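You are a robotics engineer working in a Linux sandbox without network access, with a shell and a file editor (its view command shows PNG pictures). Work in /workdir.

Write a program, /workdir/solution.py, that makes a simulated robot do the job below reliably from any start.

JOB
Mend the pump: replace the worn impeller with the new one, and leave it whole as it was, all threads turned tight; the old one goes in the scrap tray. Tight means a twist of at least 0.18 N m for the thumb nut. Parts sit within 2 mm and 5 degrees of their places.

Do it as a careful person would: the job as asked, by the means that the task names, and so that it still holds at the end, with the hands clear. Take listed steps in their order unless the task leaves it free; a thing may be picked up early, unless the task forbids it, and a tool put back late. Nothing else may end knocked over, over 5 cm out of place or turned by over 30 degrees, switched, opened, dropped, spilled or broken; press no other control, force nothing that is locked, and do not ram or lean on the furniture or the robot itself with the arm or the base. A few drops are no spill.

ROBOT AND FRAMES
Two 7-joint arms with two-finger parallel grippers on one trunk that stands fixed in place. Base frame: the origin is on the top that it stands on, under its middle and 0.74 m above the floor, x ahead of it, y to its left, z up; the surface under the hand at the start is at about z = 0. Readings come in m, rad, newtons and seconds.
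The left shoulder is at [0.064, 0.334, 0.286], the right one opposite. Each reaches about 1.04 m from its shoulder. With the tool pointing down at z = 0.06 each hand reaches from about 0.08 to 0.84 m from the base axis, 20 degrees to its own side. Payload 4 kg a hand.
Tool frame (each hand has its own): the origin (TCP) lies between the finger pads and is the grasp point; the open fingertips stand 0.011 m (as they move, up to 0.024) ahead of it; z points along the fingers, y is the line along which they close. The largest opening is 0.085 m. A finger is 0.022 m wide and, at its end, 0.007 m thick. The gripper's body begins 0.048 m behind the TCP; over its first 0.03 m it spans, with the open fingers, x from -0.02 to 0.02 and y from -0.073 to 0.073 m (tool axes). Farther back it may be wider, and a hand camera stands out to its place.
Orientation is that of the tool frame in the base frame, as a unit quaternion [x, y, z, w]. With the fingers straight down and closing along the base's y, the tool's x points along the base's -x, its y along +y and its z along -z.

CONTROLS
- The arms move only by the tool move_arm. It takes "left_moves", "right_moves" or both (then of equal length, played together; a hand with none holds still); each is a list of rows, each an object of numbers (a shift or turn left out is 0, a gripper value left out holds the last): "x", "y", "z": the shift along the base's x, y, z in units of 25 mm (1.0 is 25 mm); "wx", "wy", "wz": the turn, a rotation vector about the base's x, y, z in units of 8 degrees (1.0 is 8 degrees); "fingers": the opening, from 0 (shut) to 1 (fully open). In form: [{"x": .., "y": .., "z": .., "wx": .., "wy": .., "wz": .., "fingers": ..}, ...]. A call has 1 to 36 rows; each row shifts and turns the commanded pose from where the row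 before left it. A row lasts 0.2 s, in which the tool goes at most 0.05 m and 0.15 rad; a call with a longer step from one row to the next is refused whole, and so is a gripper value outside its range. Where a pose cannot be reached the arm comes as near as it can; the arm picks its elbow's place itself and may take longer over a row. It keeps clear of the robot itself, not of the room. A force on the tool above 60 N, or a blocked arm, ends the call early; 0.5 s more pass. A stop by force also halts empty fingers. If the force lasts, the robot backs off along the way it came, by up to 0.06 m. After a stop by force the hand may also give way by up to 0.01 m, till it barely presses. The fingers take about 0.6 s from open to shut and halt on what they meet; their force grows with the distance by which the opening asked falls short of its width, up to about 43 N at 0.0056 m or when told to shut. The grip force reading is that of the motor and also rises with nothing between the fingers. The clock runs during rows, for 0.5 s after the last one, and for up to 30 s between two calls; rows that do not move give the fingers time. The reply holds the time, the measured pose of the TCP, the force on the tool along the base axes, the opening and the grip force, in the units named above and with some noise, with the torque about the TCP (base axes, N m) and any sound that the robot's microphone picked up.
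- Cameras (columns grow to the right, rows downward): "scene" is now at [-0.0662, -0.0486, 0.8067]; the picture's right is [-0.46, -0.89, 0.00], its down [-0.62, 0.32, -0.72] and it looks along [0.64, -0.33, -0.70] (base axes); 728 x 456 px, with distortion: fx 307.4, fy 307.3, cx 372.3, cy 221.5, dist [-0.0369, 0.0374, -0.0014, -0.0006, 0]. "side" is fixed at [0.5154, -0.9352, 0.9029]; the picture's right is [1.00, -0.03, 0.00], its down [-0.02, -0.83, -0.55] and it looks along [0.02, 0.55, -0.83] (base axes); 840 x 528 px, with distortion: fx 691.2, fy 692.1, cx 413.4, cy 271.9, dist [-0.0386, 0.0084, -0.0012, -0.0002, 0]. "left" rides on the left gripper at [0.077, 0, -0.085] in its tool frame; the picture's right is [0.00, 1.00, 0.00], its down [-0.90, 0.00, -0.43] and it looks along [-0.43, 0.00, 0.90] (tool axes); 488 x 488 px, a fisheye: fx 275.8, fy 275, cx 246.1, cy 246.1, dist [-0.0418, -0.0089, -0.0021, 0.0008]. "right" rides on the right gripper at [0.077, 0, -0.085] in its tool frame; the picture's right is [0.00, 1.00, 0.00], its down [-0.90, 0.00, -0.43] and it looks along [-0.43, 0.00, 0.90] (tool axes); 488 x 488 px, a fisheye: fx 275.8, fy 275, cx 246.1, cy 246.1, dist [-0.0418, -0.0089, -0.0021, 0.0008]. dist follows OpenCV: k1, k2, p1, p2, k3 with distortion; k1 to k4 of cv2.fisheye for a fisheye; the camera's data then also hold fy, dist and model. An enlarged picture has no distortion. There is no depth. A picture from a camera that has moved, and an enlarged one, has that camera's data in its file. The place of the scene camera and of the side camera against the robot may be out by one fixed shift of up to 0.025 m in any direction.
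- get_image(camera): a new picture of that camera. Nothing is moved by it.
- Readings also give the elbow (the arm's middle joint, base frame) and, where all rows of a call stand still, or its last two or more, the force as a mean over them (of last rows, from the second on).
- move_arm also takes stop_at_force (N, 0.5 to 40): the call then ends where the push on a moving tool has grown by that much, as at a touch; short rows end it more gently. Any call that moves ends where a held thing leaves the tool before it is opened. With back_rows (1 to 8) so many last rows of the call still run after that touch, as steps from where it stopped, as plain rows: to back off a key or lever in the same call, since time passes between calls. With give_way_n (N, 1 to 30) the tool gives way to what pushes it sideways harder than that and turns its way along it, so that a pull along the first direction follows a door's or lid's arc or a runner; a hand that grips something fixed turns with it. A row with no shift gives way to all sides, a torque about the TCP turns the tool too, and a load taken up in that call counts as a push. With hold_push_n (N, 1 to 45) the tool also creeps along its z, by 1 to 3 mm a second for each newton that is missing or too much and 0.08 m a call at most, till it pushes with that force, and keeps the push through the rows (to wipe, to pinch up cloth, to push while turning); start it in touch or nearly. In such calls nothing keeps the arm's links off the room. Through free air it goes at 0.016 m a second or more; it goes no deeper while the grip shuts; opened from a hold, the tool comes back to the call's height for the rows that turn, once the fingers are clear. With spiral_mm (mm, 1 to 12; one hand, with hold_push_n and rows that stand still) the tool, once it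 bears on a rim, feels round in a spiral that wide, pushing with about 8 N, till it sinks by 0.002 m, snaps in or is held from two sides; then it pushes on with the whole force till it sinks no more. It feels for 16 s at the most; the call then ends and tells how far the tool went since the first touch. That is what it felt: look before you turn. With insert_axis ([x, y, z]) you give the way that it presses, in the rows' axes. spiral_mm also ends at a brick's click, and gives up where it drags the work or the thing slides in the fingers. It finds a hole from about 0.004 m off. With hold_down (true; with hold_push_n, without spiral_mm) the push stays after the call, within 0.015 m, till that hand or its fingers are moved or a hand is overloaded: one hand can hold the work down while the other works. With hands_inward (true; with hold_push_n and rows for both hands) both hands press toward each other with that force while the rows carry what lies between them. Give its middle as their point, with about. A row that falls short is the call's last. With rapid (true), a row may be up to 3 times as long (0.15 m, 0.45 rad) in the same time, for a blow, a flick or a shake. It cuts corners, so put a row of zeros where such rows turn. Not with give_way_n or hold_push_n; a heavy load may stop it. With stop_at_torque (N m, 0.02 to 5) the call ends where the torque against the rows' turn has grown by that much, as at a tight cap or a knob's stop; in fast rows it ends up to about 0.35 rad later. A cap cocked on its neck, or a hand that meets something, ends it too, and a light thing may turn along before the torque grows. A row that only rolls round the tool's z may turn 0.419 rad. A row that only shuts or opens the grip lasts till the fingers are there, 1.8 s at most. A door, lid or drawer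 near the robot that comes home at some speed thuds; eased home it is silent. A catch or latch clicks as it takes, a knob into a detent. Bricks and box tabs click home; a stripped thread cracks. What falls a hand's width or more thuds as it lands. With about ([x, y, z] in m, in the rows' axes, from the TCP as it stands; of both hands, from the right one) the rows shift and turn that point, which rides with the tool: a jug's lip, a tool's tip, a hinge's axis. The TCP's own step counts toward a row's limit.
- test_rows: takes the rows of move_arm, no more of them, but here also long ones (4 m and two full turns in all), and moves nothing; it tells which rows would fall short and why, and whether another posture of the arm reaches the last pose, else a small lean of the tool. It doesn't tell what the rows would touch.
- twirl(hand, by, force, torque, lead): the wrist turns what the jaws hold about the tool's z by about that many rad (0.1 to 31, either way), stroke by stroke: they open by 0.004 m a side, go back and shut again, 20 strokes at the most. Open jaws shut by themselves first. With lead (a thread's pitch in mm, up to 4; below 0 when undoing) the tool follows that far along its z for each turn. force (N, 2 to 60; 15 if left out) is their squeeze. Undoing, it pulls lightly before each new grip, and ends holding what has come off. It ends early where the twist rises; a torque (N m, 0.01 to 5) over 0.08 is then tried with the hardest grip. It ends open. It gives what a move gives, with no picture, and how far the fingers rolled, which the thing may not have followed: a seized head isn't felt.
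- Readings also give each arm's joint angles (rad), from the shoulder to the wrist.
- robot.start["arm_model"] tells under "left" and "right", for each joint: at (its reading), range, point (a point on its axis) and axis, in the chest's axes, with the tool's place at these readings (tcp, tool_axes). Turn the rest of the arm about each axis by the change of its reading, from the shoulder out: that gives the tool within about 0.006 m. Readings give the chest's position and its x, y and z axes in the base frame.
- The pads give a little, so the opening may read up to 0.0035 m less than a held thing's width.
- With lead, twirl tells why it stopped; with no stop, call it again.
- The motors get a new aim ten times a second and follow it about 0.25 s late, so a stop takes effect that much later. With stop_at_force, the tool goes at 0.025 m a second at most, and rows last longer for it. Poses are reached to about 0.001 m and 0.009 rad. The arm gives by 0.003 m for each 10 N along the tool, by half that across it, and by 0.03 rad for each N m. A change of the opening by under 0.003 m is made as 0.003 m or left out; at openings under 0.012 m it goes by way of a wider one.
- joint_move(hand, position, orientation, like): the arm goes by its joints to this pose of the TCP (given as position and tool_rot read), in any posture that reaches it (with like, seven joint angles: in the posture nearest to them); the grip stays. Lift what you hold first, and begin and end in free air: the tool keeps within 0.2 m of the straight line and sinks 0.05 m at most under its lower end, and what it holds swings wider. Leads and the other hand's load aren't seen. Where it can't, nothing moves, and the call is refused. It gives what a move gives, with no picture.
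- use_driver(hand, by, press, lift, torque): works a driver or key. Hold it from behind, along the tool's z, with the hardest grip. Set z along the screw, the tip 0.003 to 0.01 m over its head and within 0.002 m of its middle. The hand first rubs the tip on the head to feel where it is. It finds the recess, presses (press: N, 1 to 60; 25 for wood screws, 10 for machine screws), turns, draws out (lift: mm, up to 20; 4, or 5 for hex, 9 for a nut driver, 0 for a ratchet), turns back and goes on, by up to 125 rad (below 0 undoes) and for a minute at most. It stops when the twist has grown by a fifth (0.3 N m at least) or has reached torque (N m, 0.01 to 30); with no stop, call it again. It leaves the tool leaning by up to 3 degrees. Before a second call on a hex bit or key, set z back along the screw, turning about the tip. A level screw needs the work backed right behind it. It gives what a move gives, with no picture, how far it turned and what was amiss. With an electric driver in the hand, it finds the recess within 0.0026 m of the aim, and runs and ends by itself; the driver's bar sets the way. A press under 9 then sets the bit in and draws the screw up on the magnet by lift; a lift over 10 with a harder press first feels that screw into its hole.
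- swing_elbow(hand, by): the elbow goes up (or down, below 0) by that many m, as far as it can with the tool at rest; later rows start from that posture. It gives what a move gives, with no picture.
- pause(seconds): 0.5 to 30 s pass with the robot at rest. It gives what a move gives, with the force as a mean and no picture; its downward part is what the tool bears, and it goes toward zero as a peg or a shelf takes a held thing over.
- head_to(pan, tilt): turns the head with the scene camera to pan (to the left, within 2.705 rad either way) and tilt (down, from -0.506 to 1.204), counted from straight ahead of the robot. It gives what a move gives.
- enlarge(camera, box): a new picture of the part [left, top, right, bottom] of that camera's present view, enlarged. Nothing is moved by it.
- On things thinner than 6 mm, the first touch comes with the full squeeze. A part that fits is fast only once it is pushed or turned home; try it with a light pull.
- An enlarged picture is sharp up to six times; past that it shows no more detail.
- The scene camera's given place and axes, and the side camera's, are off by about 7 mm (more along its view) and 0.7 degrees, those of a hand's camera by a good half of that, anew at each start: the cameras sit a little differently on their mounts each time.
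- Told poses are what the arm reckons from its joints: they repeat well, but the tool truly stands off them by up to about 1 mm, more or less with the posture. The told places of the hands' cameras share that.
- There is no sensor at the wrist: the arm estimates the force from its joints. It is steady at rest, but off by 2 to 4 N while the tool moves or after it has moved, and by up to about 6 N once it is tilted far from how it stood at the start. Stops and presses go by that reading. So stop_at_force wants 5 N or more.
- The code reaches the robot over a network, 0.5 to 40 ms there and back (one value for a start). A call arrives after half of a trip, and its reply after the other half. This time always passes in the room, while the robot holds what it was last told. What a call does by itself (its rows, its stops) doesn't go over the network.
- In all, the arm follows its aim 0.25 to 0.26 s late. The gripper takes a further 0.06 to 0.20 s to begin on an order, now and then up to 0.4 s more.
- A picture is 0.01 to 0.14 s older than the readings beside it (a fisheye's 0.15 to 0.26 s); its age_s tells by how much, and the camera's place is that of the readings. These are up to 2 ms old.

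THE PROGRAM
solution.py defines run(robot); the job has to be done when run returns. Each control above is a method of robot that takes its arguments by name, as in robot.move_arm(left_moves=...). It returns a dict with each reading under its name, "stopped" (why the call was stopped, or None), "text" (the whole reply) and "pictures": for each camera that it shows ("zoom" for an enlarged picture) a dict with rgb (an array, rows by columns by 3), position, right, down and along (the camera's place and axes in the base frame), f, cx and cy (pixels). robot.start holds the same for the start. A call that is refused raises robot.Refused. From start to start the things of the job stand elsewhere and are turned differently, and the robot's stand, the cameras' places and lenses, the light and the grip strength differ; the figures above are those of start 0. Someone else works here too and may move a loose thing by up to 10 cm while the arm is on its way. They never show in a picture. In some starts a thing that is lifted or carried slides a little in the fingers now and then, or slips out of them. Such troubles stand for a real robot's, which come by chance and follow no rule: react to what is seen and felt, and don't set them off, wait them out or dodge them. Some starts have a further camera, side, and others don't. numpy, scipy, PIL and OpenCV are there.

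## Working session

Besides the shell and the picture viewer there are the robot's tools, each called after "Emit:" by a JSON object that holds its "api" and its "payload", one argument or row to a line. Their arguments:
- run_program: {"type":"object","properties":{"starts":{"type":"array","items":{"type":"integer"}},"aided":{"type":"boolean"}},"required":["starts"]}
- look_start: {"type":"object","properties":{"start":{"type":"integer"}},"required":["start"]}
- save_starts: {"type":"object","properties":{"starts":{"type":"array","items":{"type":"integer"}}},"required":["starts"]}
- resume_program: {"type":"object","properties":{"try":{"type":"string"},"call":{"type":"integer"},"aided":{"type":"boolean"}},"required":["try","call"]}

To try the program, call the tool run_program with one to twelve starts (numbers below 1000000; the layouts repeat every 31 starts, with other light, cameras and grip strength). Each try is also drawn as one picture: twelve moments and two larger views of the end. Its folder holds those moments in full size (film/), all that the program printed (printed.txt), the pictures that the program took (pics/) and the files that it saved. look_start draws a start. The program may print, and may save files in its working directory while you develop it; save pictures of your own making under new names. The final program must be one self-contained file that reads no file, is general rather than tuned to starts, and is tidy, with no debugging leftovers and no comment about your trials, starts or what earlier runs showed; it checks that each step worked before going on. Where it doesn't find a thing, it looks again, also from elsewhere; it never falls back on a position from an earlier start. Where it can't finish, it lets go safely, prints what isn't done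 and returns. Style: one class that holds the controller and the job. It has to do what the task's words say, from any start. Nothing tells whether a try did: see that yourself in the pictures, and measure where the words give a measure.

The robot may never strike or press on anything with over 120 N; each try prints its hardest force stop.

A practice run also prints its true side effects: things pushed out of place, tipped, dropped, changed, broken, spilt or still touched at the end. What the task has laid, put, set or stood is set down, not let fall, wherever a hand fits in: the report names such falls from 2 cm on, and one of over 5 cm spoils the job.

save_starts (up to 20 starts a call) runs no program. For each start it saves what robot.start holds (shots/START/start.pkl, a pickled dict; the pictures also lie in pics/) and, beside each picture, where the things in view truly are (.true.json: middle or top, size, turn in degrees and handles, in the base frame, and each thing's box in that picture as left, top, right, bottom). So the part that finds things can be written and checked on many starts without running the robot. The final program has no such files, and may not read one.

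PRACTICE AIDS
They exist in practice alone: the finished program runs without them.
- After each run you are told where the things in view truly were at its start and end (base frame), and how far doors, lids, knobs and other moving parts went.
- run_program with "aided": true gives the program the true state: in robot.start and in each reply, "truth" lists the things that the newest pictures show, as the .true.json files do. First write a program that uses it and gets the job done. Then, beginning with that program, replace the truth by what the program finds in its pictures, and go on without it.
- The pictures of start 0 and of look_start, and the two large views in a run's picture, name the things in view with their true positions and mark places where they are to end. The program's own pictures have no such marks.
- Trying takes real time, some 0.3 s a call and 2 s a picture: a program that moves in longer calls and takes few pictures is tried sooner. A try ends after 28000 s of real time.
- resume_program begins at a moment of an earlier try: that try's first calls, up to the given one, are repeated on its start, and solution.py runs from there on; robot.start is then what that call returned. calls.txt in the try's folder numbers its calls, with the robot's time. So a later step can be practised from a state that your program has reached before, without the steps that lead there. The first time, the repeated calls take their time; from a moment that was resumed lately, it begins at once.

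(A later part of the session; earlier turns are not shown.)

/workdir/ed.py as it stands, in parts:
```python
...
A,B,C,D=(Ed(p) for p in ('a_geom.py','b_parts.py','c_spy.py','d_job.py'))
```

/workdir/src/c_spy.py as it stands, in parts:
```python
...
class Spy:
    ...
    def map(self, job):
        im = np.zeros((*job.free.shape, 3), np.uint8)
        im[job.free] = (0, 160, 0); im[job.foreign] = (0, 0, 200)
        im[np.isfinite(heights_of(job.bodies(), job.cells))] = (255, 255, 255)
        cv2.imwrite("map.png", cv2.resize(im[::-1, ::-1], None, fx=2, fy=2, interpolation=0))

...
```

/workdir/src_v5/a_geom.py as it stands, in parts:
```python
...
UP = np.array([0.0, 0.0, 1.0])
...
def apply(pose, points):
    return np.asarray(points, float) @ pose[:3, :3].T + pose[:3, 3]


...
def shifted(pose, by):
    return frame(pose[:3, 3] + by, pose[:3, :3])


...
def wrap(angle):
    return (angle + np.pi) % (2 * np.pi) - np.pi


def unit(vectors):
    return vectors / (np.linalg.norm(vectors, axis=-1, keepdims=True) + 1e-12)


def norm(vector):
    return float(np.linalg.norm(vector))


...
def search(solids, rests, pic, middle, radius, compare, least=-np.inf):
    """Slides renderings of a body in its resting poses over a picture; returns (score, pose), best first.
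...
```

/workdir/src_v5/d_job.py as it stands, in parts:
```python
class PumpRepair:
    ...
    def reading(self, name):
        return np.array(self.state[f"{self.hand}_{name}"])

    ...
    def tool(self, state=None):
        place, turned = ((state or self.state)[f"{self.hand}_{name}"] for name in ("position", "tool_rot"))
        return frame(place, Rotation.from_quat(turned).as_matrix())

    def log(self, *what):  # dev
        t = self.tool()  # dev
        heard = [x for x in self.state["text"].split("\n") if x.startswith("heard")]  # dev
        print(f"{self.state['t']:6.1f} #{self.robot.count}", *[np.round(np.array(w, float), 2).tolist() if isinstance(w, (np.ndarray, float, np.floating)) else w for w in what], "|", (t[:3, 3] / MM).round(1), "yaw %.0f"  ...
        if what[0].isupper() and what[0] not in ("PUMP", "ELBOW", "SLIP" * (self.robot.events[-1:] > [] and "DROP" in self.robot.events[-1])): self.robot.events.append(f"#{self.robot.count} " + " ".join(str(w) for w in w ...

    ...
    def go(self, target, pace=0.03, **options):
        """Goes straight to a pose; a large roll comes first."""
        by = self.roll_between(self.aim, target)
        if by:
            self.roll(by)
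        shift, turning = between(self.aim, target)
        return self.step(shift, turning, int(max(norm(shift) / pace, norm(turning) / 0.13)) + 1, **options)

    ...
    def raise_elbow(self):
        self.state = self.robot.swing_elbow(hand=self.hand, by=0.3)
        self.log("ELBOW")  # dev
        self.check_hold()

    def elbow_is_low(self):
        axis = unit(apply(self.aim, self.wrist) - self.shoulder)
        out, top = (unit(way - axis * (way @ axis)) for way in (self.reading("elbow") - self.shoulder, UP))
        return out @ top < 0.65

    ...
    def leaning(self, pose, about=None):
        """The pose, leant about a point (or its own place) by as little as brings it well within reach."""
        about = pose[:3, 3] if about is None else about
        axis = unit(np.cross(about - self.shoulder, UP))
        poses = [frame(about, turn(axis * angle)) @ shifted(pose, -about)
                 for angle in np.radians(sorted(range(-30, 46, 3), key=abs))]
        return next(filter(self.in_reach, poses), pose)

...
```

```bash
cd /workdir && python3 - <<'E'
import glob,re,numpy as np,ast
np.set_printoptions(suppress=True,linewidth=200,precision=2)
rows=[]
for f in sorted(glob.glob('runs/0[234]*/trace.txt')):
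    run=f.split('/')[1]
    if int(run[:3])<26: continue
    Q=[]
    for l in open(f):
        m=re.search(r' q (\[[^]]*\])',l)
        if m and int(l.split()[0])>30: Q.append(ast.literal_eval(m.group(1)))
    if len(Q)<200: continue
    Q=np.array(Q); n=int(run.split('start')[1])
    rows.append((n%31,run,Q.min(0),Q.max(0)))
for r in sorted(rows,key=lambda r:r[0]): print(r[0],r[1],r[2],r[3])
E
```

```text
0 027_start0 [-1.05  0.26 -1.58  0.84 -1.04  0.35 -2.55] [1.11 1.21 1.71 2.18 1.22 1.61 1.23]
0 030_start0 [-1.27  0.15 -1.59  0.61 -0.98 -1.89 -3.06] [0.8  1.36 1.71 2.46 3.08 1.68 1.52]
0 031_start0 [-1.05  0.29 -1.59  0.87 -1.06  0.67 -2.34] [1.17 1.18 1.71 2.22 1.   1.59 1.1 ]
1 027_start1 [-1.05  0.17 -1.62  0.91 -0.98  0.3  -2.62] [0.95 1.2  1.69 2.32 1.2  1.57 1.21]
1 030_start1 [-1.18  0.17 -1.62  0.69 -1.1  -0.2  -2.22] [1.35 1.32 1.64 2.32 1.25 1.68 2.38]
1 031_start1 [-1.05  0.4  -1.62  0.55 -1.07  0.59 -2.49] [1.26 1.22 1.62 2.33 1.12 1.72 1.41]
1 047_start1 [-1.6   0.14 -1.59  0.88 -1.09  0.36 -3.01] [1.26 1.49 1.61 2.33 1.59 1.62 2.79]
2 026_start2 [-1.58 -0.02 -1.65  0.66 -0.92  0.53 -2.33] [1.05 1.13 1.7  2.22 1.16 1.76 1.34]
2 027_start2 [-1.02  0.28 -1.61  0.75 -1.17  0.43 -2.38] [0.76 1.3  1.51 2.15 1.16 1.76 1.33]
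2 029_start2 [-1.02  0.28 -1.61  0.75 -1.02  0.44 -2.37] [0.77 1.24 1.48 2.16 1.16 1.76 1.34]
2 032_start2 [-1.08  0.28 -1.61  0.74 -1.13  0.38 -2.87] [1.07 1.28 1.67 2.17 1.16 1.76 1.99]
2 034_start2 [-1.33  0.28 -1.6   0.59 -1.24  0.45 -2.79] [0.78 1.28 1.57 2.17 1.16 1.77 2.79]
2 047_start2 [-0.97  0.28 -1.6   0.53 -0.98  0.58 -2.37] [1.07 1.57 1.38 2.18 1.16 2.06 2.72]
3 027_start3 [-1.28  0.22 -1.73  0.71 -0.92  0.4  -1.98] [0.82 1.28 1.61 2.32 1.26 1.66 1.26]
3 030_start3 [-1.15  0.29 -1.95  0.58 -3.06 -1.75 -1.99] [0.74 1.7  1.67 2.2  1.02 1.68 3.06]
3 031_start3 [-1.51  0.19 -1.73  0.58 -1.25  0.27 -2.91] [1.04 1.58 1.61 2.31 1.19 1.66 2.57]
3 034_start3 [-1.29  0.16 -1.73  0.7  -0.94  0.46 -2.36] [0.89 1.26 1.61 2.32 1.28 1.66 1.26]
4 027_start4 [-1.24  0.12 -1.58  0.81 -1.13  0.4  -2.15] [0.65 1.15 1.64 2.33 1.31 1.59 1.2 ]
4 030_start4 [-1.06  0.25 -1.56  0.82 -1.06  0.47 -3.06] [1.24 1.35 1.84 2.43 2.05 1.95 1.21]
4 034_start4 [-1.24  0.21 -1.56  0.81 -1.1   0.51 -2.74] [0.99 1.13 1.56 2.34 1.1  1.59 1.21]
5 027_start5 [-1.08  0.29 -1.64  0.89 -1.13  0.47 -2.49] [0.96 1.15 1.61 2.29 1.34 1.54 1.18]
5 030_start5 [-0.91  0.32 -1.52  0.89 -1.07  0.43 -2.58] [0.97 1.08 1.69 2.22 1.21 1.6  1.18]
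5 047_start5 [-0.91  0.3  -1.52  0.63 -0.86  0.61 -2.66] [1.06 1.35 1.49 2.27 1.13 2.05 1.6 ]
6 027_start6 [-0.9   0.34 -1.61  0.78 -0.92  0.47 -2.53] [0.79 1.35 1.57 2.09 1.26 1.65 1.19]
6 030_start6 [-0.9   0.42 -1.61  0.86 -0.96  0.88 -2.  ] [1.11 1.33 1.56 2.05 1.25 1.65 1.12]
7 026_start7 [ 1.96 -1.27  1.23  0.92  0.03  0.27 -3.08] [ 2.93 -0.18  3.08  2.35  1.27  1.76  1.02]
7 029_start7 [ 2.08 -1.34  1.28  0.29 -0.04  0.86 -2.62] [2.88 0.07 3.08 2.25 1.44 1.98 1.27]
7 047_start7 [ 1.69 -1.84  1.06  0.61 -0.92  0.3  -2.97] [ 3.08 -0.17  3.08  2.33  1.67  2.06  3.06]
8 027_start8 [-0.9   0.43 -1.53  0.57 -0.99  0.73 -2.02] [1.02 1.33 1.54 2.09 1.23 1.61 1.1 ]
8 030_start8 [-0.9   0.43 -1.53  0.27 -0.92  0.84 -2.01] [1.01 1.34 1.54 2.05 1.23 1.66 1.09]
9 027_start9 [-1.24  0.2  -1.75  0.72 -1.07  0.54 -2.  ] [1.1  1.21 1.75 2.33 1.28 1.67 1.16]
9 032_start9 [-1.24  0.19 -1.74  0.73 -1.11  0.41 -3.03] [1.16 1.2  1.75 2.51 1.22 1.67 1.16]
9 034_start9 [-1.26  0.15 -1.75  0.71 -1.07  0.55 -2.43] [1.15 1.21 1.75 2.33 1.21 1.66 1.16]
10 026_start10 [-1.01  0.1  -1.54  0.75 -1.1   0.24 -2.33] [1.13 1.1  1.68 2.42 1.07 1.62 1.15]
10 031_start10 [-1.47  0.12 -1.55  0.78 -1.25  0.38 -2.39] [1.03 1.38 1.52 2.43 1.15 1.59 2.53]
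11 027_start11 [-1.12 -1.26 -1.76  0.82 -0.98  0.29 -2.91] [2.8  1.17 3.08 2.5  1.3  1.69 2.77]
11 030_start11 [-1.13  0.11 -1.76  0.47 -1.08  0.34 -2.79] [1.   1.07 1.81 2.29 1.16 1.89 1.34]
11 034_start11 [-1.12  0.18 -1.76  0.78 -0.96  0.32 -2.67] [1.3  1.57 1.72 2.31 1.23 1.69 1.1 ]
11 045_start8009 [-1.11  0.22 -1.61  0.81 -0.98  0.44 -2.16] [0.88 1.12 1.75 2.3  1.16 1.6  1.19]
12 027_start12 [-1.05  0.36 -1.56  0.86 -0.97  0.56 -2.21] [0.99 1.13 1.59 2.24 1.18 1.57 1.16]
12 031_start12 [-1.03  0.22 -1.56  0.32 -1.02  0.34 -2.31] [0.65 1.46 1.58 2.05 1.09 2.05 1.16]
12 032_start12 [-1.2   0.18 -1.72  0.84 -0.98  0.34 -2.84] [0.98 1.25 1.58 2.33 1.19 1.61 2.17]
12 033_start12 [-0.97  0.13 -1.87  0.26 -1.03  0.51 -2.7 ] [1.   1.15 1.59 2.2  1.24 1.99 2.27]
12 034_start12 [-0.99  0.29 -1.56  0.83 -1.11  0.53 -2.75] [0.98 1.1  1.58 2.24 1.02 1.57 1.15]
13 026_start13 [-0.86  0.37 -1.49  0.61 -1.06  0.53 -2.36] [0.81 1.22 1.52 2.05 0.98 1.6  1.15]
13 031_start13 [-1.25  0.11 -2.07  0.62 -1.09  0.36 -2.78] [1.11 1.72 1.65 2.36 1.24 1.97 1.84]
13 032_start13 [-1.    0.53 -1.49  0.07 -1.04  0.86 -2.56] [1.1  1.42 1.65 2.22 1.02 1.94 2.35]
13 033_start13 [-0.86  0.47 -1.49  0.64 -1.04  0.72 -2.23] [1.11 1.27 1.51 2.24 1.1  1.6  1.16]
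14 027_start14 [-1.04 -1.26 -1.75  0.78 -1.06  0.28 -2.82] [2.74 1.21 2.84 2.51 1.26 1.68 2.7 ]
14 031_start14 [-1.04  0.29 -1.75  0.76 -0.92  0.48 -2.82] [1.01 1.17 1.63 2.21 1.16 1.68 1.14]
14 047_start14 [-1.06  0.24 -1.75  0.55 -1.    0.39 -3.04] [1.43 1.19 1.63 2.29 1.13 1.68 2.17]
15 028_start15 [-0.87  0.27 -1.45  0.66 -1.08  0.56 -1.97] [0.86 1.37 1.38 2.26 1.18 1.69 1.23]
15 031_start15 [-0.87  0.37 -1.39  0.02 -1.05  0.66 -2.32] [0.99 1.17 1.37 2.26 0.98 1.95 1.24]
15 032_start15 [-1.04  0.47 -1.39  0.41 -1.09  0.5  -2.05] [0.61 1.24 1.37 2.01 0.99 1.78 1.24]
16 028_start16 [-1.04  0.25 -1.58  0.68 -1.03  0.35 -2.74] [1.11 1.24 1.61 2.19 1.2  1.65 1.2 ]
16 031_start16 [-1.05  0.18 -1.58  0.47 -0.96  0.73 -2.21] [0.94 1.21 1.61 2.16 1.12 1.89 1.34]
16 032_start16 [-1.52  0.28 -1.62  0.93 -1.17  0.57 -2.91] [1.13 1.23 1.61 2.16 1.11 1.66 2.09]
16 033_start16 [-1.37  0.17 -1.76  0.68 -1.18  0.35 -2.89] [1.18 1.8  1.66 2.31 1.38 2.05 2.79]
17 028_start17 [-0.93  0.32 -1.53  0.59 -1.05  0.48 -2.39] [1.16 1.34 1.54 2.14 1.26 1.62 1.11]
17 032_start17 [-1.27  0.28 -1.72  0.61 -1.23  0.26 -2.97] [1.17 1.26 1.53 2.15 1.1  1.89 2.71]
17 033_start17 [-1.24  0.12 -1.81  0.24 -1.09  0.46 -2.92] [1.16 1.19 1.6  2.13 1.12 2.   1.3 ]
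17 034_start17 [-0.9   0.18 -1.54  0.58 -1.11  0.46 -2.96] [1.18 1.2  1.55 2.1  1.04 1.54 1.04]
18 028_start18 [-1.01  0.33 -1.52  0.55 -1.07  0.6  -2.05] [0.81 1.31 1.71 2.07 1.2  1.62 1.21]
18 032_start18 [-1.01  0.35 -1.68  0.54 -1.06  0.48 -2.03] [1.11 1.52 1.56 2.06 1.05 1.7  2.48]
19 028_start19 [-1.08  0.3  -1.64  0.73 -1.12  0.54 -2.27] [0.96 1.14 1.69 2.24 1.22 1.63 1.15]
19 032_start19 [-1.02  0.29 -1.64  0.61 -1.1   0.45 -2.85] [1.03 1.22 1.64 2.23 1.08 1.63 2.16]
19 047_start19 [-1.38  0.39 -1.64  0.61 -1.1   0.37 -2.69] [1.2  1.42 1.68 2.11 1.01 2.06 2.42]
20 028_start20 [-1.1   0.29 -1.63  1.06 -1.06  0.46 -2.52] [0.88 1.15 1.67 2.24 1.34 1.61 1.  ]
20 032_start20 [-0.91  0.25 -1.59  0.24 -1.    0.76 -2.13] [1.2  1.03 1.68 2.06 1.07 2.   1.29]
21 028_start21 [-1.02  0.07 -1.77  0.73 -1.1   0.47 -2.19] [1.3  1.24 1.55 2.48 1.21 1.7  1.18]
21 033_start21 [-1.02  0.14 -1.77  0.72 -1.1   0.43 -2.51] [1.29 1.24 1.76 2.48 1.14 1.7  2.35]
21 034_start21 [-1.01  0.27 -1.77  0.6  -1.12  0.5  -2.4 ] [1.31 1.29 1.76 2.47 1.17 1.71 1.14]
22 028_start22 [-1.04  0.23 -1.6   0.63 -1.06  0.4  -2.36] [1.16 1.17 1.66 2.26 1.19 1.55 1.21]
22 033_start22 [-1.36  0.2  -1.91  0.63 -1.17  0.28 -2.96] [1.19 1.66 1.73 2.35 1.09 1.83 2.15]
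22 047_start22 [-1.57  0.17 -1.75  0.63 -1.24  0.36 -2.48] [1.12 1.45 1.77 2.43 1.59 2.05 2.85]
23 028_start23 [-1.03  0.3  -1.75  0.82 -1.07  0.68 -1.9 ] [1.1  1.22 1.62 2.22 1.26 1.69 1.13]
23 033_start23 [-1.1   0.24 -1.76  0.81 -1.03  0.36 -2.31] [1.25 1.3  1.78 2.34 1.34 1.9  2.42]
24 028_start24 [-0.88  0.39 -1.52  0.93 -1.07  0.53 -2.44] [0.97 1.16 1.57 2.02 1.23 1.61 1.07]
24 033_start24 [-0.92  0.23 -1.53  0.05 -1.08  0.7  -2.67] [1.   1.33 1.83 1.97 1.06 1.98 2.31]
24 034_start24 [-0.88  0.48 -1.52  0.95 -1.08  0.66 -2.64] [0.86 1.14 1.5  2.02 1.07 1.61 1.07]
25 028_start25 [-1.02  0.21 -1.72  0.66 -0.98  0.35 -2.55] [0.62 1.17 1.67 2.25 1.24 1.67 1.27]
25 033_start25 [-1.37  0.15 -1.73  0.63 -0.94  0.29 -2.65] [1.16 1.23 1.71 2.46 1.12 1.71 2.63]
26 028_start26 [-0.87  0.45 -1.42  0.62 -0.98  0.64 -2.06] [0.81 1.36 1.55 2.17 1.15 1.67 1.23]
26 033_start26 [-0.87  0.28 -1.51  0.53 -1.09  0.42 -3.03] [0.84 1.23 1.71 2.14 1.03 1.76 2.46]
28 029_start28 [-3.06 -1.18 -2.21  0.87 -1.28  0.8  -2.23] [0.93 1.28 1.66 2.38 1.28 1.69 1.25]
28 047_start28 [-1.68  0.13 -1.82  0.58 -1.1   0.34 -2.92] [1.27 1.67 1.66 2.34 1.17 2.05 2.93]
29 029_start29 [-1.14  0.25 -1.71  0.58 -1.02  0.47 -1.99] [0.98 1.28 1.69 2.33 1.16 1.69 1.44]
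30 029_start30 [-1.11  0.26 -1.63  0.42 -0.98  0.81 -2.06] [0.61 1.1  1.71 2.23 1.24 1.57 1.09]
30 034_start30 [-1.11  0.19 -1.63  0.64 -0.96  0.3  -2.39] [0.61 1.22 1.71 2.26 1.18 1.71 1.09]
```

```bash
cd /workdir && cat > solution.py <<'E'
import numpy as np
from scipy.spatial.transform import Rotation as R
def run(robot):
    def show(tag,s): print(tag,s['t'],s['right_position'],s['right_tool_rot'],s['right_joint angles'],s['right_elbow'],s['stopped'],s['text'][:200].replace('\n',' | '))
    robot.move_arm(left_moves=[{'x':-.83,'y':.86}]*6)
    s=robot.move_arm(right_moves=[{'x':1.23,'y':-.39}]*8); show('over',s)
    s=robot.move_arm(right_moves=[{'z':-1.0}]*6); show('low',s)
    s=robot.move_arm(right_moves=[{'wz':-2.69}]*12); show('roll',s)
    try:
        s=robot.joint_move(hand='right',position=s['right_position'],orientation=s['right_tool_rot'],like=[-0.17,.5,0,1.3,0,1.5,s['right_joint angles'][6]]); show('jm',s)
    except robot.Refused as e: print('refused',e)
    s=robot.move_arm(right_moves=[{'wz':2.69}]*6); show('roll',s)
E
```

```text
(no output)
```

Emit:
{"api": "run_program", "payload": {
  "starts": [7],
  "aided": true
}}

```text
start 7: the program ran to its end; ended at 21 s after 6 calls; force stops 0; side effects: none; picture: runs/048_start7/film.png
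truly, at the start (base frame, m): pump gasket middle [0.558, -0.418, 0.074], turned -45.0 degrees; pump housing middle [0.569, -0.406, 0.107], turned -45.0 degrees; new impeller middle [0.459, -0.293, 0.013], turned 173.0 degrees; thumb nut middle [0.513, -0.392, 0.116], turned -45.0 degrees; thumb nut middle [0.584, -0.462, 0.116], turned -45.0 degrees; scrap tray top [0.65, -0.611, 0.004], turned -67.0 degrees; pump leaflet middle [0.667, -0.204, 0.133], turned -44.0 degrees
truly, at the end (base frame, m): pump gasket middle [0.558, -0.418, 0.074], turned -45.0 degrees; pump housing middle [0.569, -0.406, 0.107], turned -45.0 degrees; new impeller middle [0.459, -0.293, 0.013], turned 173.0 degrees; thumb nut middle [0.513, -0.392, 0.116], turned -45.0 degrees; thumb nut middle [0.584, -0.462, 0.116], turned -45.0 degrees; worn impeller middle [0.558, -0.418, 0.093], turned -45.0 degrees; scrap tray top [0.65, -0.611, 0.004], turned -67.0 degrees; pump leaflet middle [0.667, -0.204, 0.133], turned -44.0 degrees; scrap tray middle [0.65, -0.611, 0.013], turned -67.0 degrees
over 4.0 [0.5553, -0.4185, 0.415] [0.0, 1.0, 0.001, -0.001] [2.438, -0.696, 1.84, 0.901, 0.717, 1.922, 2.909] [0.271, -0.4909, 0.6131] None t: 4.0 | left_position: [0.3296, 0.0579, 0.4113] | left_tool_rot: [0.0, 1.0, 0.0, 0.0] | left_ft_force: [-0.7, 1.6, -2.1] | left_wrist_torque: [-0.07, -0.12, 0.06] | left_gripper_width: 0.0851 | left_finger_force
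low 5.9 [0.5543, -0.4186, 0.2642] [0.0, 1.0, 0.0, 0.0] [2.293, -0.799, 1.834, 1.372, 0.764, 1.525, 2.745] [0.2659, -0.544, 0.584] None t: 5.9 | left_position: [0.3295, 0.0578, 0.4113] | left_tool_rot: [0.0, 1.0, 0.0, 0.0] | left_ft_force: [-0.8, 1.7, -2.1] | left_wrist_torque: [-0.09, -0.12, 0.05] | left_gripper_width: 0.0851 | left_finger_force
roll 10.5 [0.5552, -0.4186, 0.2649] [0.776, -0.631, -0.001, 0.0] [2.826, -0.497, 2.995, 1.344, 0.072, 1.309, -1.197] [0.2549, -0.3751, 0.656] None t: 10.5 | left_position: [0.3296, 0.0577, 0.4112] | left_tool_rot: [0.0, 1.0, 0.0, 0.0] | left_ft_force: [-0.6, 1.8, -2.1] | left_wrist_torque: [-0.1, -0.1, 0.06] | left_gripper_width: 0.0851 | left_finger_force:
jm 18.6 [0.5554, -0.4191, 0.2645] [0.775, -0.632, -0.003, 0.001] [-0.089, 0.497, 0.152, 1.337, -0.075, 1.319, -1.126] [0.2609, -0.353, 0.6549] None t: 18.6 | left_position: [0.3295, 0.0578, 0.4112] | left_tool_rot: [0.0, 1.0, 0.0, 0.0] | left_ft_force: [-0.7, 1.5, -1.9] | left_wrist_torque: [-0.07, -0.11, 0.06] | left_gripper_width: 0.0851 | left_finger_forc
roll 21.0 [0.5552, -0.4194, 0.2647] [0.902, 0.432, 0.001, 0.002] [-0.754, 0.756, -1.166, 1.319, 0.689, 1.487, 0.541] [0.261, -0.531, 0.5961] None t: 21.0 | left_position: [0.3295, 0.0578, 0.4112] | left_tool_rot: [0.0, 1.0, 0.0, 0.0] | left_ft_force: [-0.7, 1.6, -2.0] | left_wrist_torque: [-0.08, -0.11, 0.06] | left_gripper_width: 0.0851 | left_finger_forc
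```

```bash
cd /workdir && cp -r src src_v6 && python3 - <<'E'
from ed import *
D('''        self.shoulder = self.wrist = self.upper_arm = self.forearm = self.winding = None
''','''        self.shoulder = self.wrist = self.upper_arm = self.forearm = self.winding = self.most_bend = None
''')
D('''        self.winding = -np.sign(np.dot(model["tool_axes"][2], model["axis"][6]))
''','''        self.winding = -np.sign(np.dot(model["tool_axes"][2], model["axis"][6]))
        self.most_bend = model["range"][5][1]
''')
D('''        """Whether a pose keeps the arm from being stretched or folded, and its shoulder and wrist from flipping."""
''','''        """Whether a pose keeps the arm from being stretched or folded, its wrist from its stop, and both from flipping."""
''')
D('''        return slope < steepest - 0.1 and norm(out - UP * upper) > fore + 0.045
''','''        bend = np.arccos(pose[:3, 2] @ np.r_[unit(out[:2]) * np.cos(steepest), np.sin(steepest)])
        return slope < steepest - 0.1 and bend < self.most_bend - 0.1 and norm(out - UP * upper) > fore + 0.045
''')
D('''    def elbow_is_low(self):
        axis = unit(apply(self.aim, self.wrist) - self.shoulder)
        out, top = (unit(way - axis * (way @ axis)) for way in (self.reading("elbow") - self.shoulder, UP))
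        return out @ top < 0.65
''','''    def ease_posture(self):
        """Brings a shoulder that has flipped over back round, high above the table, and raises a low elbow."""
        angles = self.reading("joint angles")
        if angles[1] < 0 and abs(angles[0]) > np.pi / 2:
            self.go(self.leaning(shifted(self.aim, UP * max(0, self.place["pump"][2, 3] + 0.35 - self.aim[2, 3]))))
            angles = self.reading("joint angles")
            angles[:3] = wrap(angles[0] + np.pi), -angles[1], wrap(angles[2] + np.pi)
            with suppress(self.robot.Refused):
                self.state = self.robot.joint_move(hand=self.hand, position=self.reading("position").tolist(),
                                                   orientation=self.reading("tool_rot").tolist(), like=angles.tolist())
            self.aim = self.tool()
            self.log("UNFLIP", self.reading("joint angles"))  # dev
        axis = unit(apply(self.aim, self.wrist) - self.shoulder)
        out, top = (unit(way - axis * (way @ axis)) for way in (self.reading("elbow") - self.shoulder, UP))
        if out @ top < 0.65:
            self.raise_elbow()
''')
D('''            if not self.held and self.elbow_is_low():
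                self.raise_elbow()
''','''            if not self.held:
                self.ease_posture()
''')
E
grep -n "def way_over" -A16 src/d_job.py | head -5; sed -n '/^def leaning_grasps/,/^def /p' src/b_parts.py; grep -n "LEANS" src/*.py | head
```

```text
176:    def way_over(self, target):
177-        """The poses that lead up and across, above everything on the table, to the spot over a target."""
178-        shift, turning = between(self.aim, target)
179-        if norm(shift[:2]) < 0.012 and norm(turning) < 0.3:
180-            return []
def leaning_grasps(name, pose):
    """Ways to grip a thing however it lies, as (tool pose, width).

    First come those that hold well and from which the thing can be set down nearest to upright.
    """
    kind, axis = PARTS[name], pose[:3, 2]
    points = apply(pose, skin(kind["solids"]))
    yaws = np.arctan2(axis[1], axis[0]) + np.radians(range(0, 360, 20))
    offsets = np.array(list(product(range(-12, 13), (0,), range(0, 14)))) * MM
    found = []
    for (low, high, width), yaw, lean in product(kind["holds"], yaws, LEANS):
        axes = pointing_down((0, 0, 0), yaw, lean)[:3, :3]
        askew, (lean_after, rest) = abs(axis @ axes[:, 1]), righting(axis @ axes)
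        if askew > 0.42:
            continue
        up_after = axes @ pointing_down((0, 0, 0), 0, lean_after)[2, :3]
        line, across = apply(pose, np.outer(np.linspace(low, high, 9), UP)), np.cross(axis, axes[:, 1]) * 3 * MM
        tips = line[4] + offsets @ axes.T
        touched = (np.vstack([line - across, line + across]) - tips[:, None]) @ axes
        covered = ((np.abs(touched[..., 0]) < 10.5 * MM) & (touched[..., 2] < -0.5 * MM)).mean(1)
        free, free_after = (tips @ up - 11 * MM * abs(np.sin(tilt)) - (points @ up).min()
                            for up, tilt in ((UP, lean), (up_after, lean_after)))
        merit = (covered + 20 * np.minimum(offsets[:, 2], 7 * MM) - 10 * np.abs(offsets[:, 0]) - 8 * askew ** 2
                 + 150 * np.minimum(free_after - MM / 2, 0) - 3 * max(rest, 0.3) - 0.3 * (abs(lean) + abs(lean_after)))
        local = (points - line[4]) @ axes
        beside = local[np.abs(np.abs(local[:, 1]) - width / 2 - 8 * MM) < 6.5 * MM] - offsets[:, None]
        blocked = ((np.abs(beside[..., 0]) < 12 * MM) & (beside[..., 2] < MM / 2)).any(1)
        usable = np.flatnonzero((covered > 0.35) & (free > MM) & (free_after > -3 * MM) & ~blocked)
        chosen = []
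        for i in usable[np.argsort(-merit[usable])]:
            if all(norm(offsets[i] - offsets[other]) > 3.5 * MM for other in chosen):
                chosen.append(i)
        found += [(merit[i], frame(tips[i] - axes[:, 2] * finger_reach(width), axes), width) for i in chosen]
    return [(grasp, width) for _, grasp, width in sorted(found, key=lambda option: -option[0])]


def squared(name, pose):
src/b_parts.py:139:LEANS = np.radians(np.arange(-36, 55, 9))
src/b_parts.py:149:    lean = np.clip(angle, LEANS[0], LEANS[-1])
src/b_parts.py:163:    for (low, high, width), yaw, lean in product(kind["holds"], yaws, LEANS):
src/d_job.py:654:        again = LEANS[0] if lean > 0 else LEANS[-1]
```

```bash
cd /workdir && cat src/b_parts.py
```

```text
# ---------------------------------------------------------------- the things of the job (mm)
# The pump's frame has its origin on the table under the shaft, x along the board and y along the outlet.

WOOD, BLACK, GREY, RED = (143, 117, 81), (43, 41, 39), (133, 132, 130), (144, 45, 34)
CREAM, BROWN, STEEL, HOLE = (169, 165, 152), (112, 72, 38), (150, 148, 145), (22, 22, 22)
BRASS = (190, 140, 25)
STUDS = ((-50, -13.4), (50, -13.4))


def pump_solids():
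    parts = [solid(block((-85, 85), (-55, 55), (0, 16)), WOOD),
             solid(block((-21, 21), (-51, -20), (19, 51)), (168, 157, 118)),
             solid(block((-32, 32), (-22, 22), (16, 50)), (60, 57, 54), marks=False),
             solid(drum((34, 66), (34, 72)), BLACK),
             solid(drum((30, 72), (30, 75)), RED),
             solid(drum((26, 74), (26, 75.05)), HOLE),
             solid(drum((25, 74), (25, 79)), BLACK, marks=False),
             solid(drum((6, 78), (6, 80), sides=20), STEEL),
             solid(drum((2.5, 78), (2.5, 93.2), (1.7, 94), sides=16), STEEL)]
    for x, y in STUDS:
        parts += [solid(block((0.64 * x, 0.98 * x), (-30, 30), (16, 49)), WOOD),
                  solid(block((0, x), (y - 7, y + 7), (66, 72)), BLACK),
                  solid(drum((7.5, 66), (7.5, 75), at=(x, y), sides=20), BLACK),
                  solid(drum((3, 74), (3, 122), (2, 123), at=(x, y), sides=16), STEEL)]
    return parts


def housing_solids():
    parts = [solid(drum((29.1, 0), (29.1, 34)), GREY),
             solid(drum((14, 30), (14, 64)), GREY),
             solid(drum((15, 56), (15, 60)), GREY),
             solid(drum((11.5, 60), (11.5, 64.05)), HOLE),
             solid(drum((26, -0.05), (26, 4)), (95, 95, 95)),
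             solid(drum((10.5, 20), (10.5, 61), at=(0, -17), sides=24) @ turn([-np.pi / 2, 0, 0]).T, GREY)]
    for x, y in STUDS:
        parts += [solid(drum((7.5, 0), (7.5, 34), at=(x, y), sides=24), GREY),
                  solid(drum((3.5, -0.05), (3.5, 34.05), at=(x, y), sides=16), HOLE),
                  solid(spun(block((0.5 * x, 0.94 * x), (-1.5, 1.5), (4, 33.9)), -0.3 * x), GREY)]
    return parts


def nut_solids():
    ridge = np.vstack([spun(block((-r, r), (0,), (3, 14)), angle) for r, angle in ((12.1, -15), (13, 0), (12.1, 15))])
    return ([solid(spun(ridge, angle), BLACK) for angle in range(0, 180, 30)]
            + [solid(drum((8, 0), (8, 3.5), sides=24), BRASS), solid(drum((3.2, -0.05), (3.2, 14.05), sides=12), HOLE)])


def impeller_solids(colour):
    return ([solid(drum((20, 0), (20, 3)), colour), solid(drum((7, 1), (7, 25), sides=24), colour)]
            + [solid(spun(block((-20, 20), (-1.2, 1.2), (1, 14.4)), angle), colour) for angle in (0, 90)])


def tray_solids():
    parts = [solid(block((-57, 57), (-42, 42), (0, 4)), RED, marks=False)]
    for thick, angle in product((0.1, 3), (0, 180)):
        parts += [solid(spun(wall, angle), RED, marks=thick < 1) for wall in
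                  (block((-56, 56), (44.5 - thick, 44.5), (0, 25)), block((59.5 - thick, 59.5), (-41, 41), (0, 25)))]
    return parts


def finger_reach(width):
    """How far the fingertips stand ahead of the TCP at this opening."""
    return 0.024 - 0.013 * (width / 0.085) ** 2


@lru_cache
def gripper_solids(width):
    """The gripper with its camera and wrist, in the tool frame."""
    half, tip = width / 2 / MM, finger_reach(width) / MM
    pad = block((-11.3, 11.3), (half, half + 7.8), (tip - 38, tip + 0.3))
    link = np.vstack([block((-8, 8), (half + 5, half + 11), (tip - 12,)),
                      block((-15, 15), (half + 1, half + 30), (tip - 48,)),
                      block((-15, 15), (40, 58 + 0.35 * half), (-80,))])
    knuckle = np.vstack([block((-20, 20), (half + 1, half + 14), (tip - 41,)), block((-20, 20), (5, 20), (-80,))])
    shapes = [spun(shape, angle) for shape in (pad, link, knuckle) for angle in (0, 180)]
    shapes += [np.vstack([block((-20, 20), (-38, 38), (-48,)), drum((40, -110), (48, -300), sides=12)]),
               block((40, 105), (-22, 22), (-125, -89)), block((-62, -30), (-20, 20), (-130, -83)),
               block((-65, 85), (-50, 50), (-185, -130))]
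    return [solid(shape, BLACK, marks=False) for shape in shapes]


@lru_cache
def gripper_points(width):
    """Points along the gripper's edges and all over the side of it that faces ahead, in the tool frame."""
    points = grid(np.zeros(3), 5 * MM, 22)
    points[..., 2] = heights_of([(gripper_solids(width), np.eye(4))], points)
    return np.vstack([points[np.isfinite(points[..., 2])], skin(gripper_solids(width))])


def resting(solids, tilt, side, yaws):
    """The poses of a body that lies on the table, tilted by so many degrees with that side of it on top."""
    up = spun(turn([0, np.radians(tilt), 0]) @ UP, side)
    axes = swing(up, UP) if tilt < 180 else DOWN
    points = corners(solids) @ axes.T
    middle = axes @ UP * corners(solids)[:, 2].max() / 2
    return [level((0, 0, 0), yaw) @ frame(-np.r_[middle[:2], points[:, 2].min()], axes) for yaw in np.radians(yaws)]


def part(solids, yaws, seat=(0, 0, 0), grip=0, holds=((0, 0, 0),), spins=(0,), tipped=(), waist=0):
    """What is known of a thing.

    yaws: those to search for; seat: its place on the pump; grip: the TCP's height over its foot;
    holds: its round stretches (from, to, width), the usual one first; spins: turns about its axis that a
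    fit starts from; tipped: (tilt, side) of the ways in which it may lie on the table after a fall;
    waist: the height about which it looks much the same when it is turned over.
    """
    points, sides = corners(solids), range(0, 360, 30) if len(yaws) > 1 else (0,)
    return dict(solids=solids, seat=level(np.array(seat) * MM), grip=grip * MM, holds=np.array(holds) * MM,
                width=holds[0][2] * MM, spins=np.radians(spins), upright=resting(solids, 0, 0, yaws),
                tipped=[pose for tilt, side in tipped
                        for pose in resting(solids, tilt, side, range(0, 360, 20) if tilt < 180 else yaws)],
                propped=[pose for tilt, side in product(range(25, 180, 26), sides)
                         for pose in resting(solids, tilt, side, range(0, 360, 20))],
                turned_over=frame(UP * 2 * waist * MM, DOWN), height=points[:, 2].max(),
                radius=np.linalg.norm(points[:, :2], axis=1).max())


NUTS = ("first nut", "second nut")
PARTS = {"pump": part(pump_solids(), range(0, 360, 20)),
         "tray": part(tray_solids(), range(0, 180, 15)),
         "housing": part(housing_solids(), range(0, 360, 15), (0, 0, 75), 60, ((38, 64, 28), (2, 32, 58)),
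                         (0, 8, -8),
                         tipped=((128, -39), (128, -141), (90, -33), (90, -147), (90, 90), (117, 90), (145, 30),
                                 (145, 150), (180, 0)), waist=17),
         **{name: part(impeller_solids(colour), (0,), (0, 0, 80), 39.5, ((15, 25, 14), (0, 3, 40)), (0, 30, 60),
                       tipped=((127, 45), (90, 0), (180, 0)), waist=7)
            for name, colour in (("worn impeller", BROWN), ("new impeller", CREAM))},
         **{name: part(nut_solids(), (0,), (*stud, 109), 24.8, ((3, 14, 25.5),), (0, 10, 20),
                       tipped=((90, 15), (180, 0)), waist=8.5)
            for name, stud in zip(NUTS, STUDS)}}
WHOLE = joined([(PARTS[name]["solids"], PARTS[name]["seat"] @ level((0, 0, 0), np.radians(15) * (name in NUTS)))
                for name in ("pump", "housing", *NUTS)])
PITCH = 1 * MM
THREAD = 6 * MM
LOBE = np.radians(30)
ON_THE_FLAT = ("upright", "tipped")
LEANS = np.radians(np.arange(-36, 55, 9))


def middle_of(name, pose):
    return apply(pose, UP * PARTS[name]["height"] / 2)


def righting(axis):
    """The tool's lean that brings a held thing with this axis (in the tool frame) nearest to upright, and the rest."""
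    angle = np.arctan2(axis[0], -axis[2])
    lean = np.clip(angle, LEANS[0], LEANS[-1])
    return lean, abs(angle - lean)


def leaning_grasps(name, pose):
    """Ways to grip a thing however it lies, as (tool pose, width).

    First come those that hold well and from which the thing can be set down nearest to upright.
    """
    kind, axis = PARTS[name], pose[:3, 2]
    points = apply(pose, skin(kind["solids"]))
    yaws = np.arctan2(axis[1], axis[0]) + np.radians(range(0, 360, 20))
    offsets = np.array(list(product(range(-12, 13), (0,), range(0, 14)))) * MM
    found = []
    for (low, high, width), yaw, lean in product(kind["holds"], yaws, LEANS):
        axes = pointing_down((0, 0, 0), yaw, lean)[:3, :3]
        askew, (lean_after, rest) = abs(axis @ axes[:, 1]), righting(axis @ axes)
        if askew > 0.42:
            continue
        up_after = axes @ pointing_down((0, 0, 0), 0, lean_after)[2, :3]
        line, across = apply(pose, np.outer(np.linspace(low, high, 9), UP)), np.cross(axis, axes[:, 1]) * 3 * MM
        tips = line[4] + offsets @ axes.T
        touched = (np.vstack([line - across, line + across]) - tips[:, None]) @ axes
        covered = ((np.abs(touched[..., 0]) < 10.5 * MM) & (touched[..., 2] < -0.5 * MM)).mean(1)
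        free, free_after = (tips @ up - 11 * MM * abs(np.sin(tilt)) - (points @ up).min()
                            for up, tilt in ((UP, lean), (up_after, lean_after)))
        merit = (covered + 20 * np.minimum(offsets[:, 2], 7 * MM) - 10 * np.abs(offsets[:, 0]) - 8 * askew ** 2
                 + 150 * np.minimum(free_after - MM / 2, 0) - 3 * max(rest, 0.3) - 0.3 * (abs(lean) + abs(lean_after)))
        local = (points - line[4]) @ axes
        beside = local[np.abs(np.abs(local[:, 1]) - width / 2 - 8 * MM) < 6.5 * MM] - offsets[:, None]
        blocked = ((np.abs(beside[..., 0]) < 12 * MM) & (beside[..., 2] < MM / 2)).any(1)
        usable = np.flatnonzero((covered > 0.35) & (free > MM) & (free_after > -3 * MM) & ~blocked)
        chosen = []
        for i in usable[np.argsort(-merit[usable])]:
            if all(norm(offsets[i] - offsets[other]) > 3.5 * MM for other in chosen):
                chosen.append(i)
        found += [(merit[i], frame(tips[i] - axes[:, 2] * finger_reach(width), axes), width) for i in chosen]
    return [(grasp, width) for _, grasp, width in sorted(found, key=lambda option: -option[0])]


def squared(name, pose):
    """How a thing at this pose in the tool frame sits once the pads have squared it up between them."""
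    middle, axis = middle_of(name, pose), pose[:3, 2]
    return frame(middle * [1, 0, 1], swing(axis, unit(axis * [1, 0, 1]))) @ shifted(pose, -middle)


def settled(name, pose, floor):
    """The pose in which a thing comes to rest that is let go like this, just above a floor."""
    if tilt_of(pose) < 0.8:
        return frame(np.r_[middle_of(name, pose)[:2], floor], swing(pose[:3, 2], UP) @ pose[:3, :3])
    return shifted(pose, UP * (floor - lowest(PARTS[name]["solids"], pose)))
```

```bash
cd /workdir && for v in 1 2 3 4; do echo "--- v$v"; grep -h -A9 "def roll_between" src_v$v/*.py; done; python3 - <<'E'
# how far does the measured last joint differ from the geometric twist?  (needs heading: from logs)
import glob,re,numpy as np
w=lambda a:(a+np.pi)%(2*np.pi)-np.pi
out=[]
for f in sorted(glob.glob('/workdir/runs/0[34]*/log.txt')):
    run=f.split('/')[3]; n=int(run.split('start')[1])%31
    sh=np.array([.064,.334 if n==2 else -.334]); wi=-1 if n==2 else 1
    D=[]
    for l in open(f):
        m=re.search(r'\| \[ *([-\d.]+) +([-\d.]+) +([-\d.]+) *\] yaw (-?\d+).* j7 ([-\d.]+)',l)
        if not m: continue
        x,y,z,yaw,j7=map(float,m.groups()); inw=sh-np.array([x,y])/1000
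        tw=w(np.radians(yaw)-np.arctan2(inw[1],inw[0])); D.append((w(wi*j7-tw),tw,wi*j7))
    if D:
        D=np.array(D); i=np.abs(D[:,0]).argmax(); out.append((abs(D[i,0]),run,D[i].round(2)))
for o in sorted(out,key=lambda o:-o[0])[:25]: print(o[1:])
E
```

```text
--- v1
--- v2
    def roll_between(self, start, target):
        """The roll that leads from one pose to another, the way round that the last joint allows."""
        upright = swing(start[:3, 2], target[:3, 2]) @ start[:3, :3]
        by = -turn_of(upright.T @ target[:3, :3])[2]
        wound = self.winding * self.reading("joint angles")[6]
        allowed = self.twist(target) - wound - wrap(self.twist(start) - wound)
        return 0.0 if abs(by) < 0.6 else allowed + wrap(by - allowed)

    def go(self, target, pace=0.03, **options):
        """Goes straight to a pose; a large roll comes first."""
--- v3
    def roll_between(self, start, target):
        """The roll that leads from one pose to another, the way round that the last joint allows."""
        upright = swing(start[:3, 2], target[:3, 2]) @ start[:3, :3]
        by = -turn_of(upright.T @ target[:3, :3])[2]
        wound = self.winding * self.reading("joint angles")[6]
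        allowed = wrap(wound + self.twist(target) - self.twist(start)) - wound
        return 0.0 if abs(by) < 0.6 else allowed + wrap(by - allowed)

    def go(self, target, pace=0.03, **options):
        """Goes straight to a pose; a large roll comes first."""
--- v4
    def roll_between(self, start, target):
        """The roll that leads from one pose to another, the way round that the last joint allows."""
        upright = swing(start[:3, 2], target[:3, 2]) @ start[:3, :3]
        by = -turn_of(upright.T @ target[:3, :3])[2]
        wound = self.winding * self.reading("joint angles")[6]
        allowed = wrap(wound + self.twist(target) - self.twist(start)) - wound
        return 0.0 if abs(by) < 0.6 else allowed + wrap(by - allowed)

    def go(self, target, pace=0.03, **options):
        """Goes straight to a pose; a large roll comes first."""
('030_start3', array([ 3.11, -2.09,  1.02]))
('030_start0', array([ 3.11,  1.99, -1.18]))
('030_start4', array([-2.37, -0.65, -3.03]))
('047_start1', array([-1.83,  2.07,  0.24]))
('047_start22', array([-1.81,  2.02,  0.21]))
('047_start7', array([-1.78,  2.11,  0.33]))
('047_start28', array([ 1.66, -1.76, -0.1 ]))
('032_start17', array([1.66, 1.05, 2.71]))
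('031_start10', array([ 1.55, -1.84, -0.29]))
('034_start2', array([-1.55, -1.23, -2.78]))
('032_start12', array([-1.45,  1.79,  0.34]))
('030_start1', array([ 1.38, -2.18, -0.8 ]))
('031_start3', array([1.37, 1.2 , 2.57]))
('047_start14', array([-1.31,  1.23, -0.09]))
('033_start25', array([-1.29,  0.77, -0.52]))
('034_start3', array([-1.27,  1.05, -0.22]))
('034_start21', array([ 1.26, -3.02, -1.76]))
('033_start16', array([ 1.26, -2.44, -1.18]))
('033_start22', array([ 1.25, -2.18, -0.93]))
('030_start11', array([ 1.23, -2.76, -1.53]))
('033_start12', array([-1.21,  2.45,  1.24]))
('032_start9', array([-1.21,  0.49, -0.72]))
('047_start19', array([1.21, 1.21, 2.42]))
('034_start11', array([-1.2 ,  0.41, -0.79]))
('034_start9', array([-1.2 ,  0.49, -0.71]))
```

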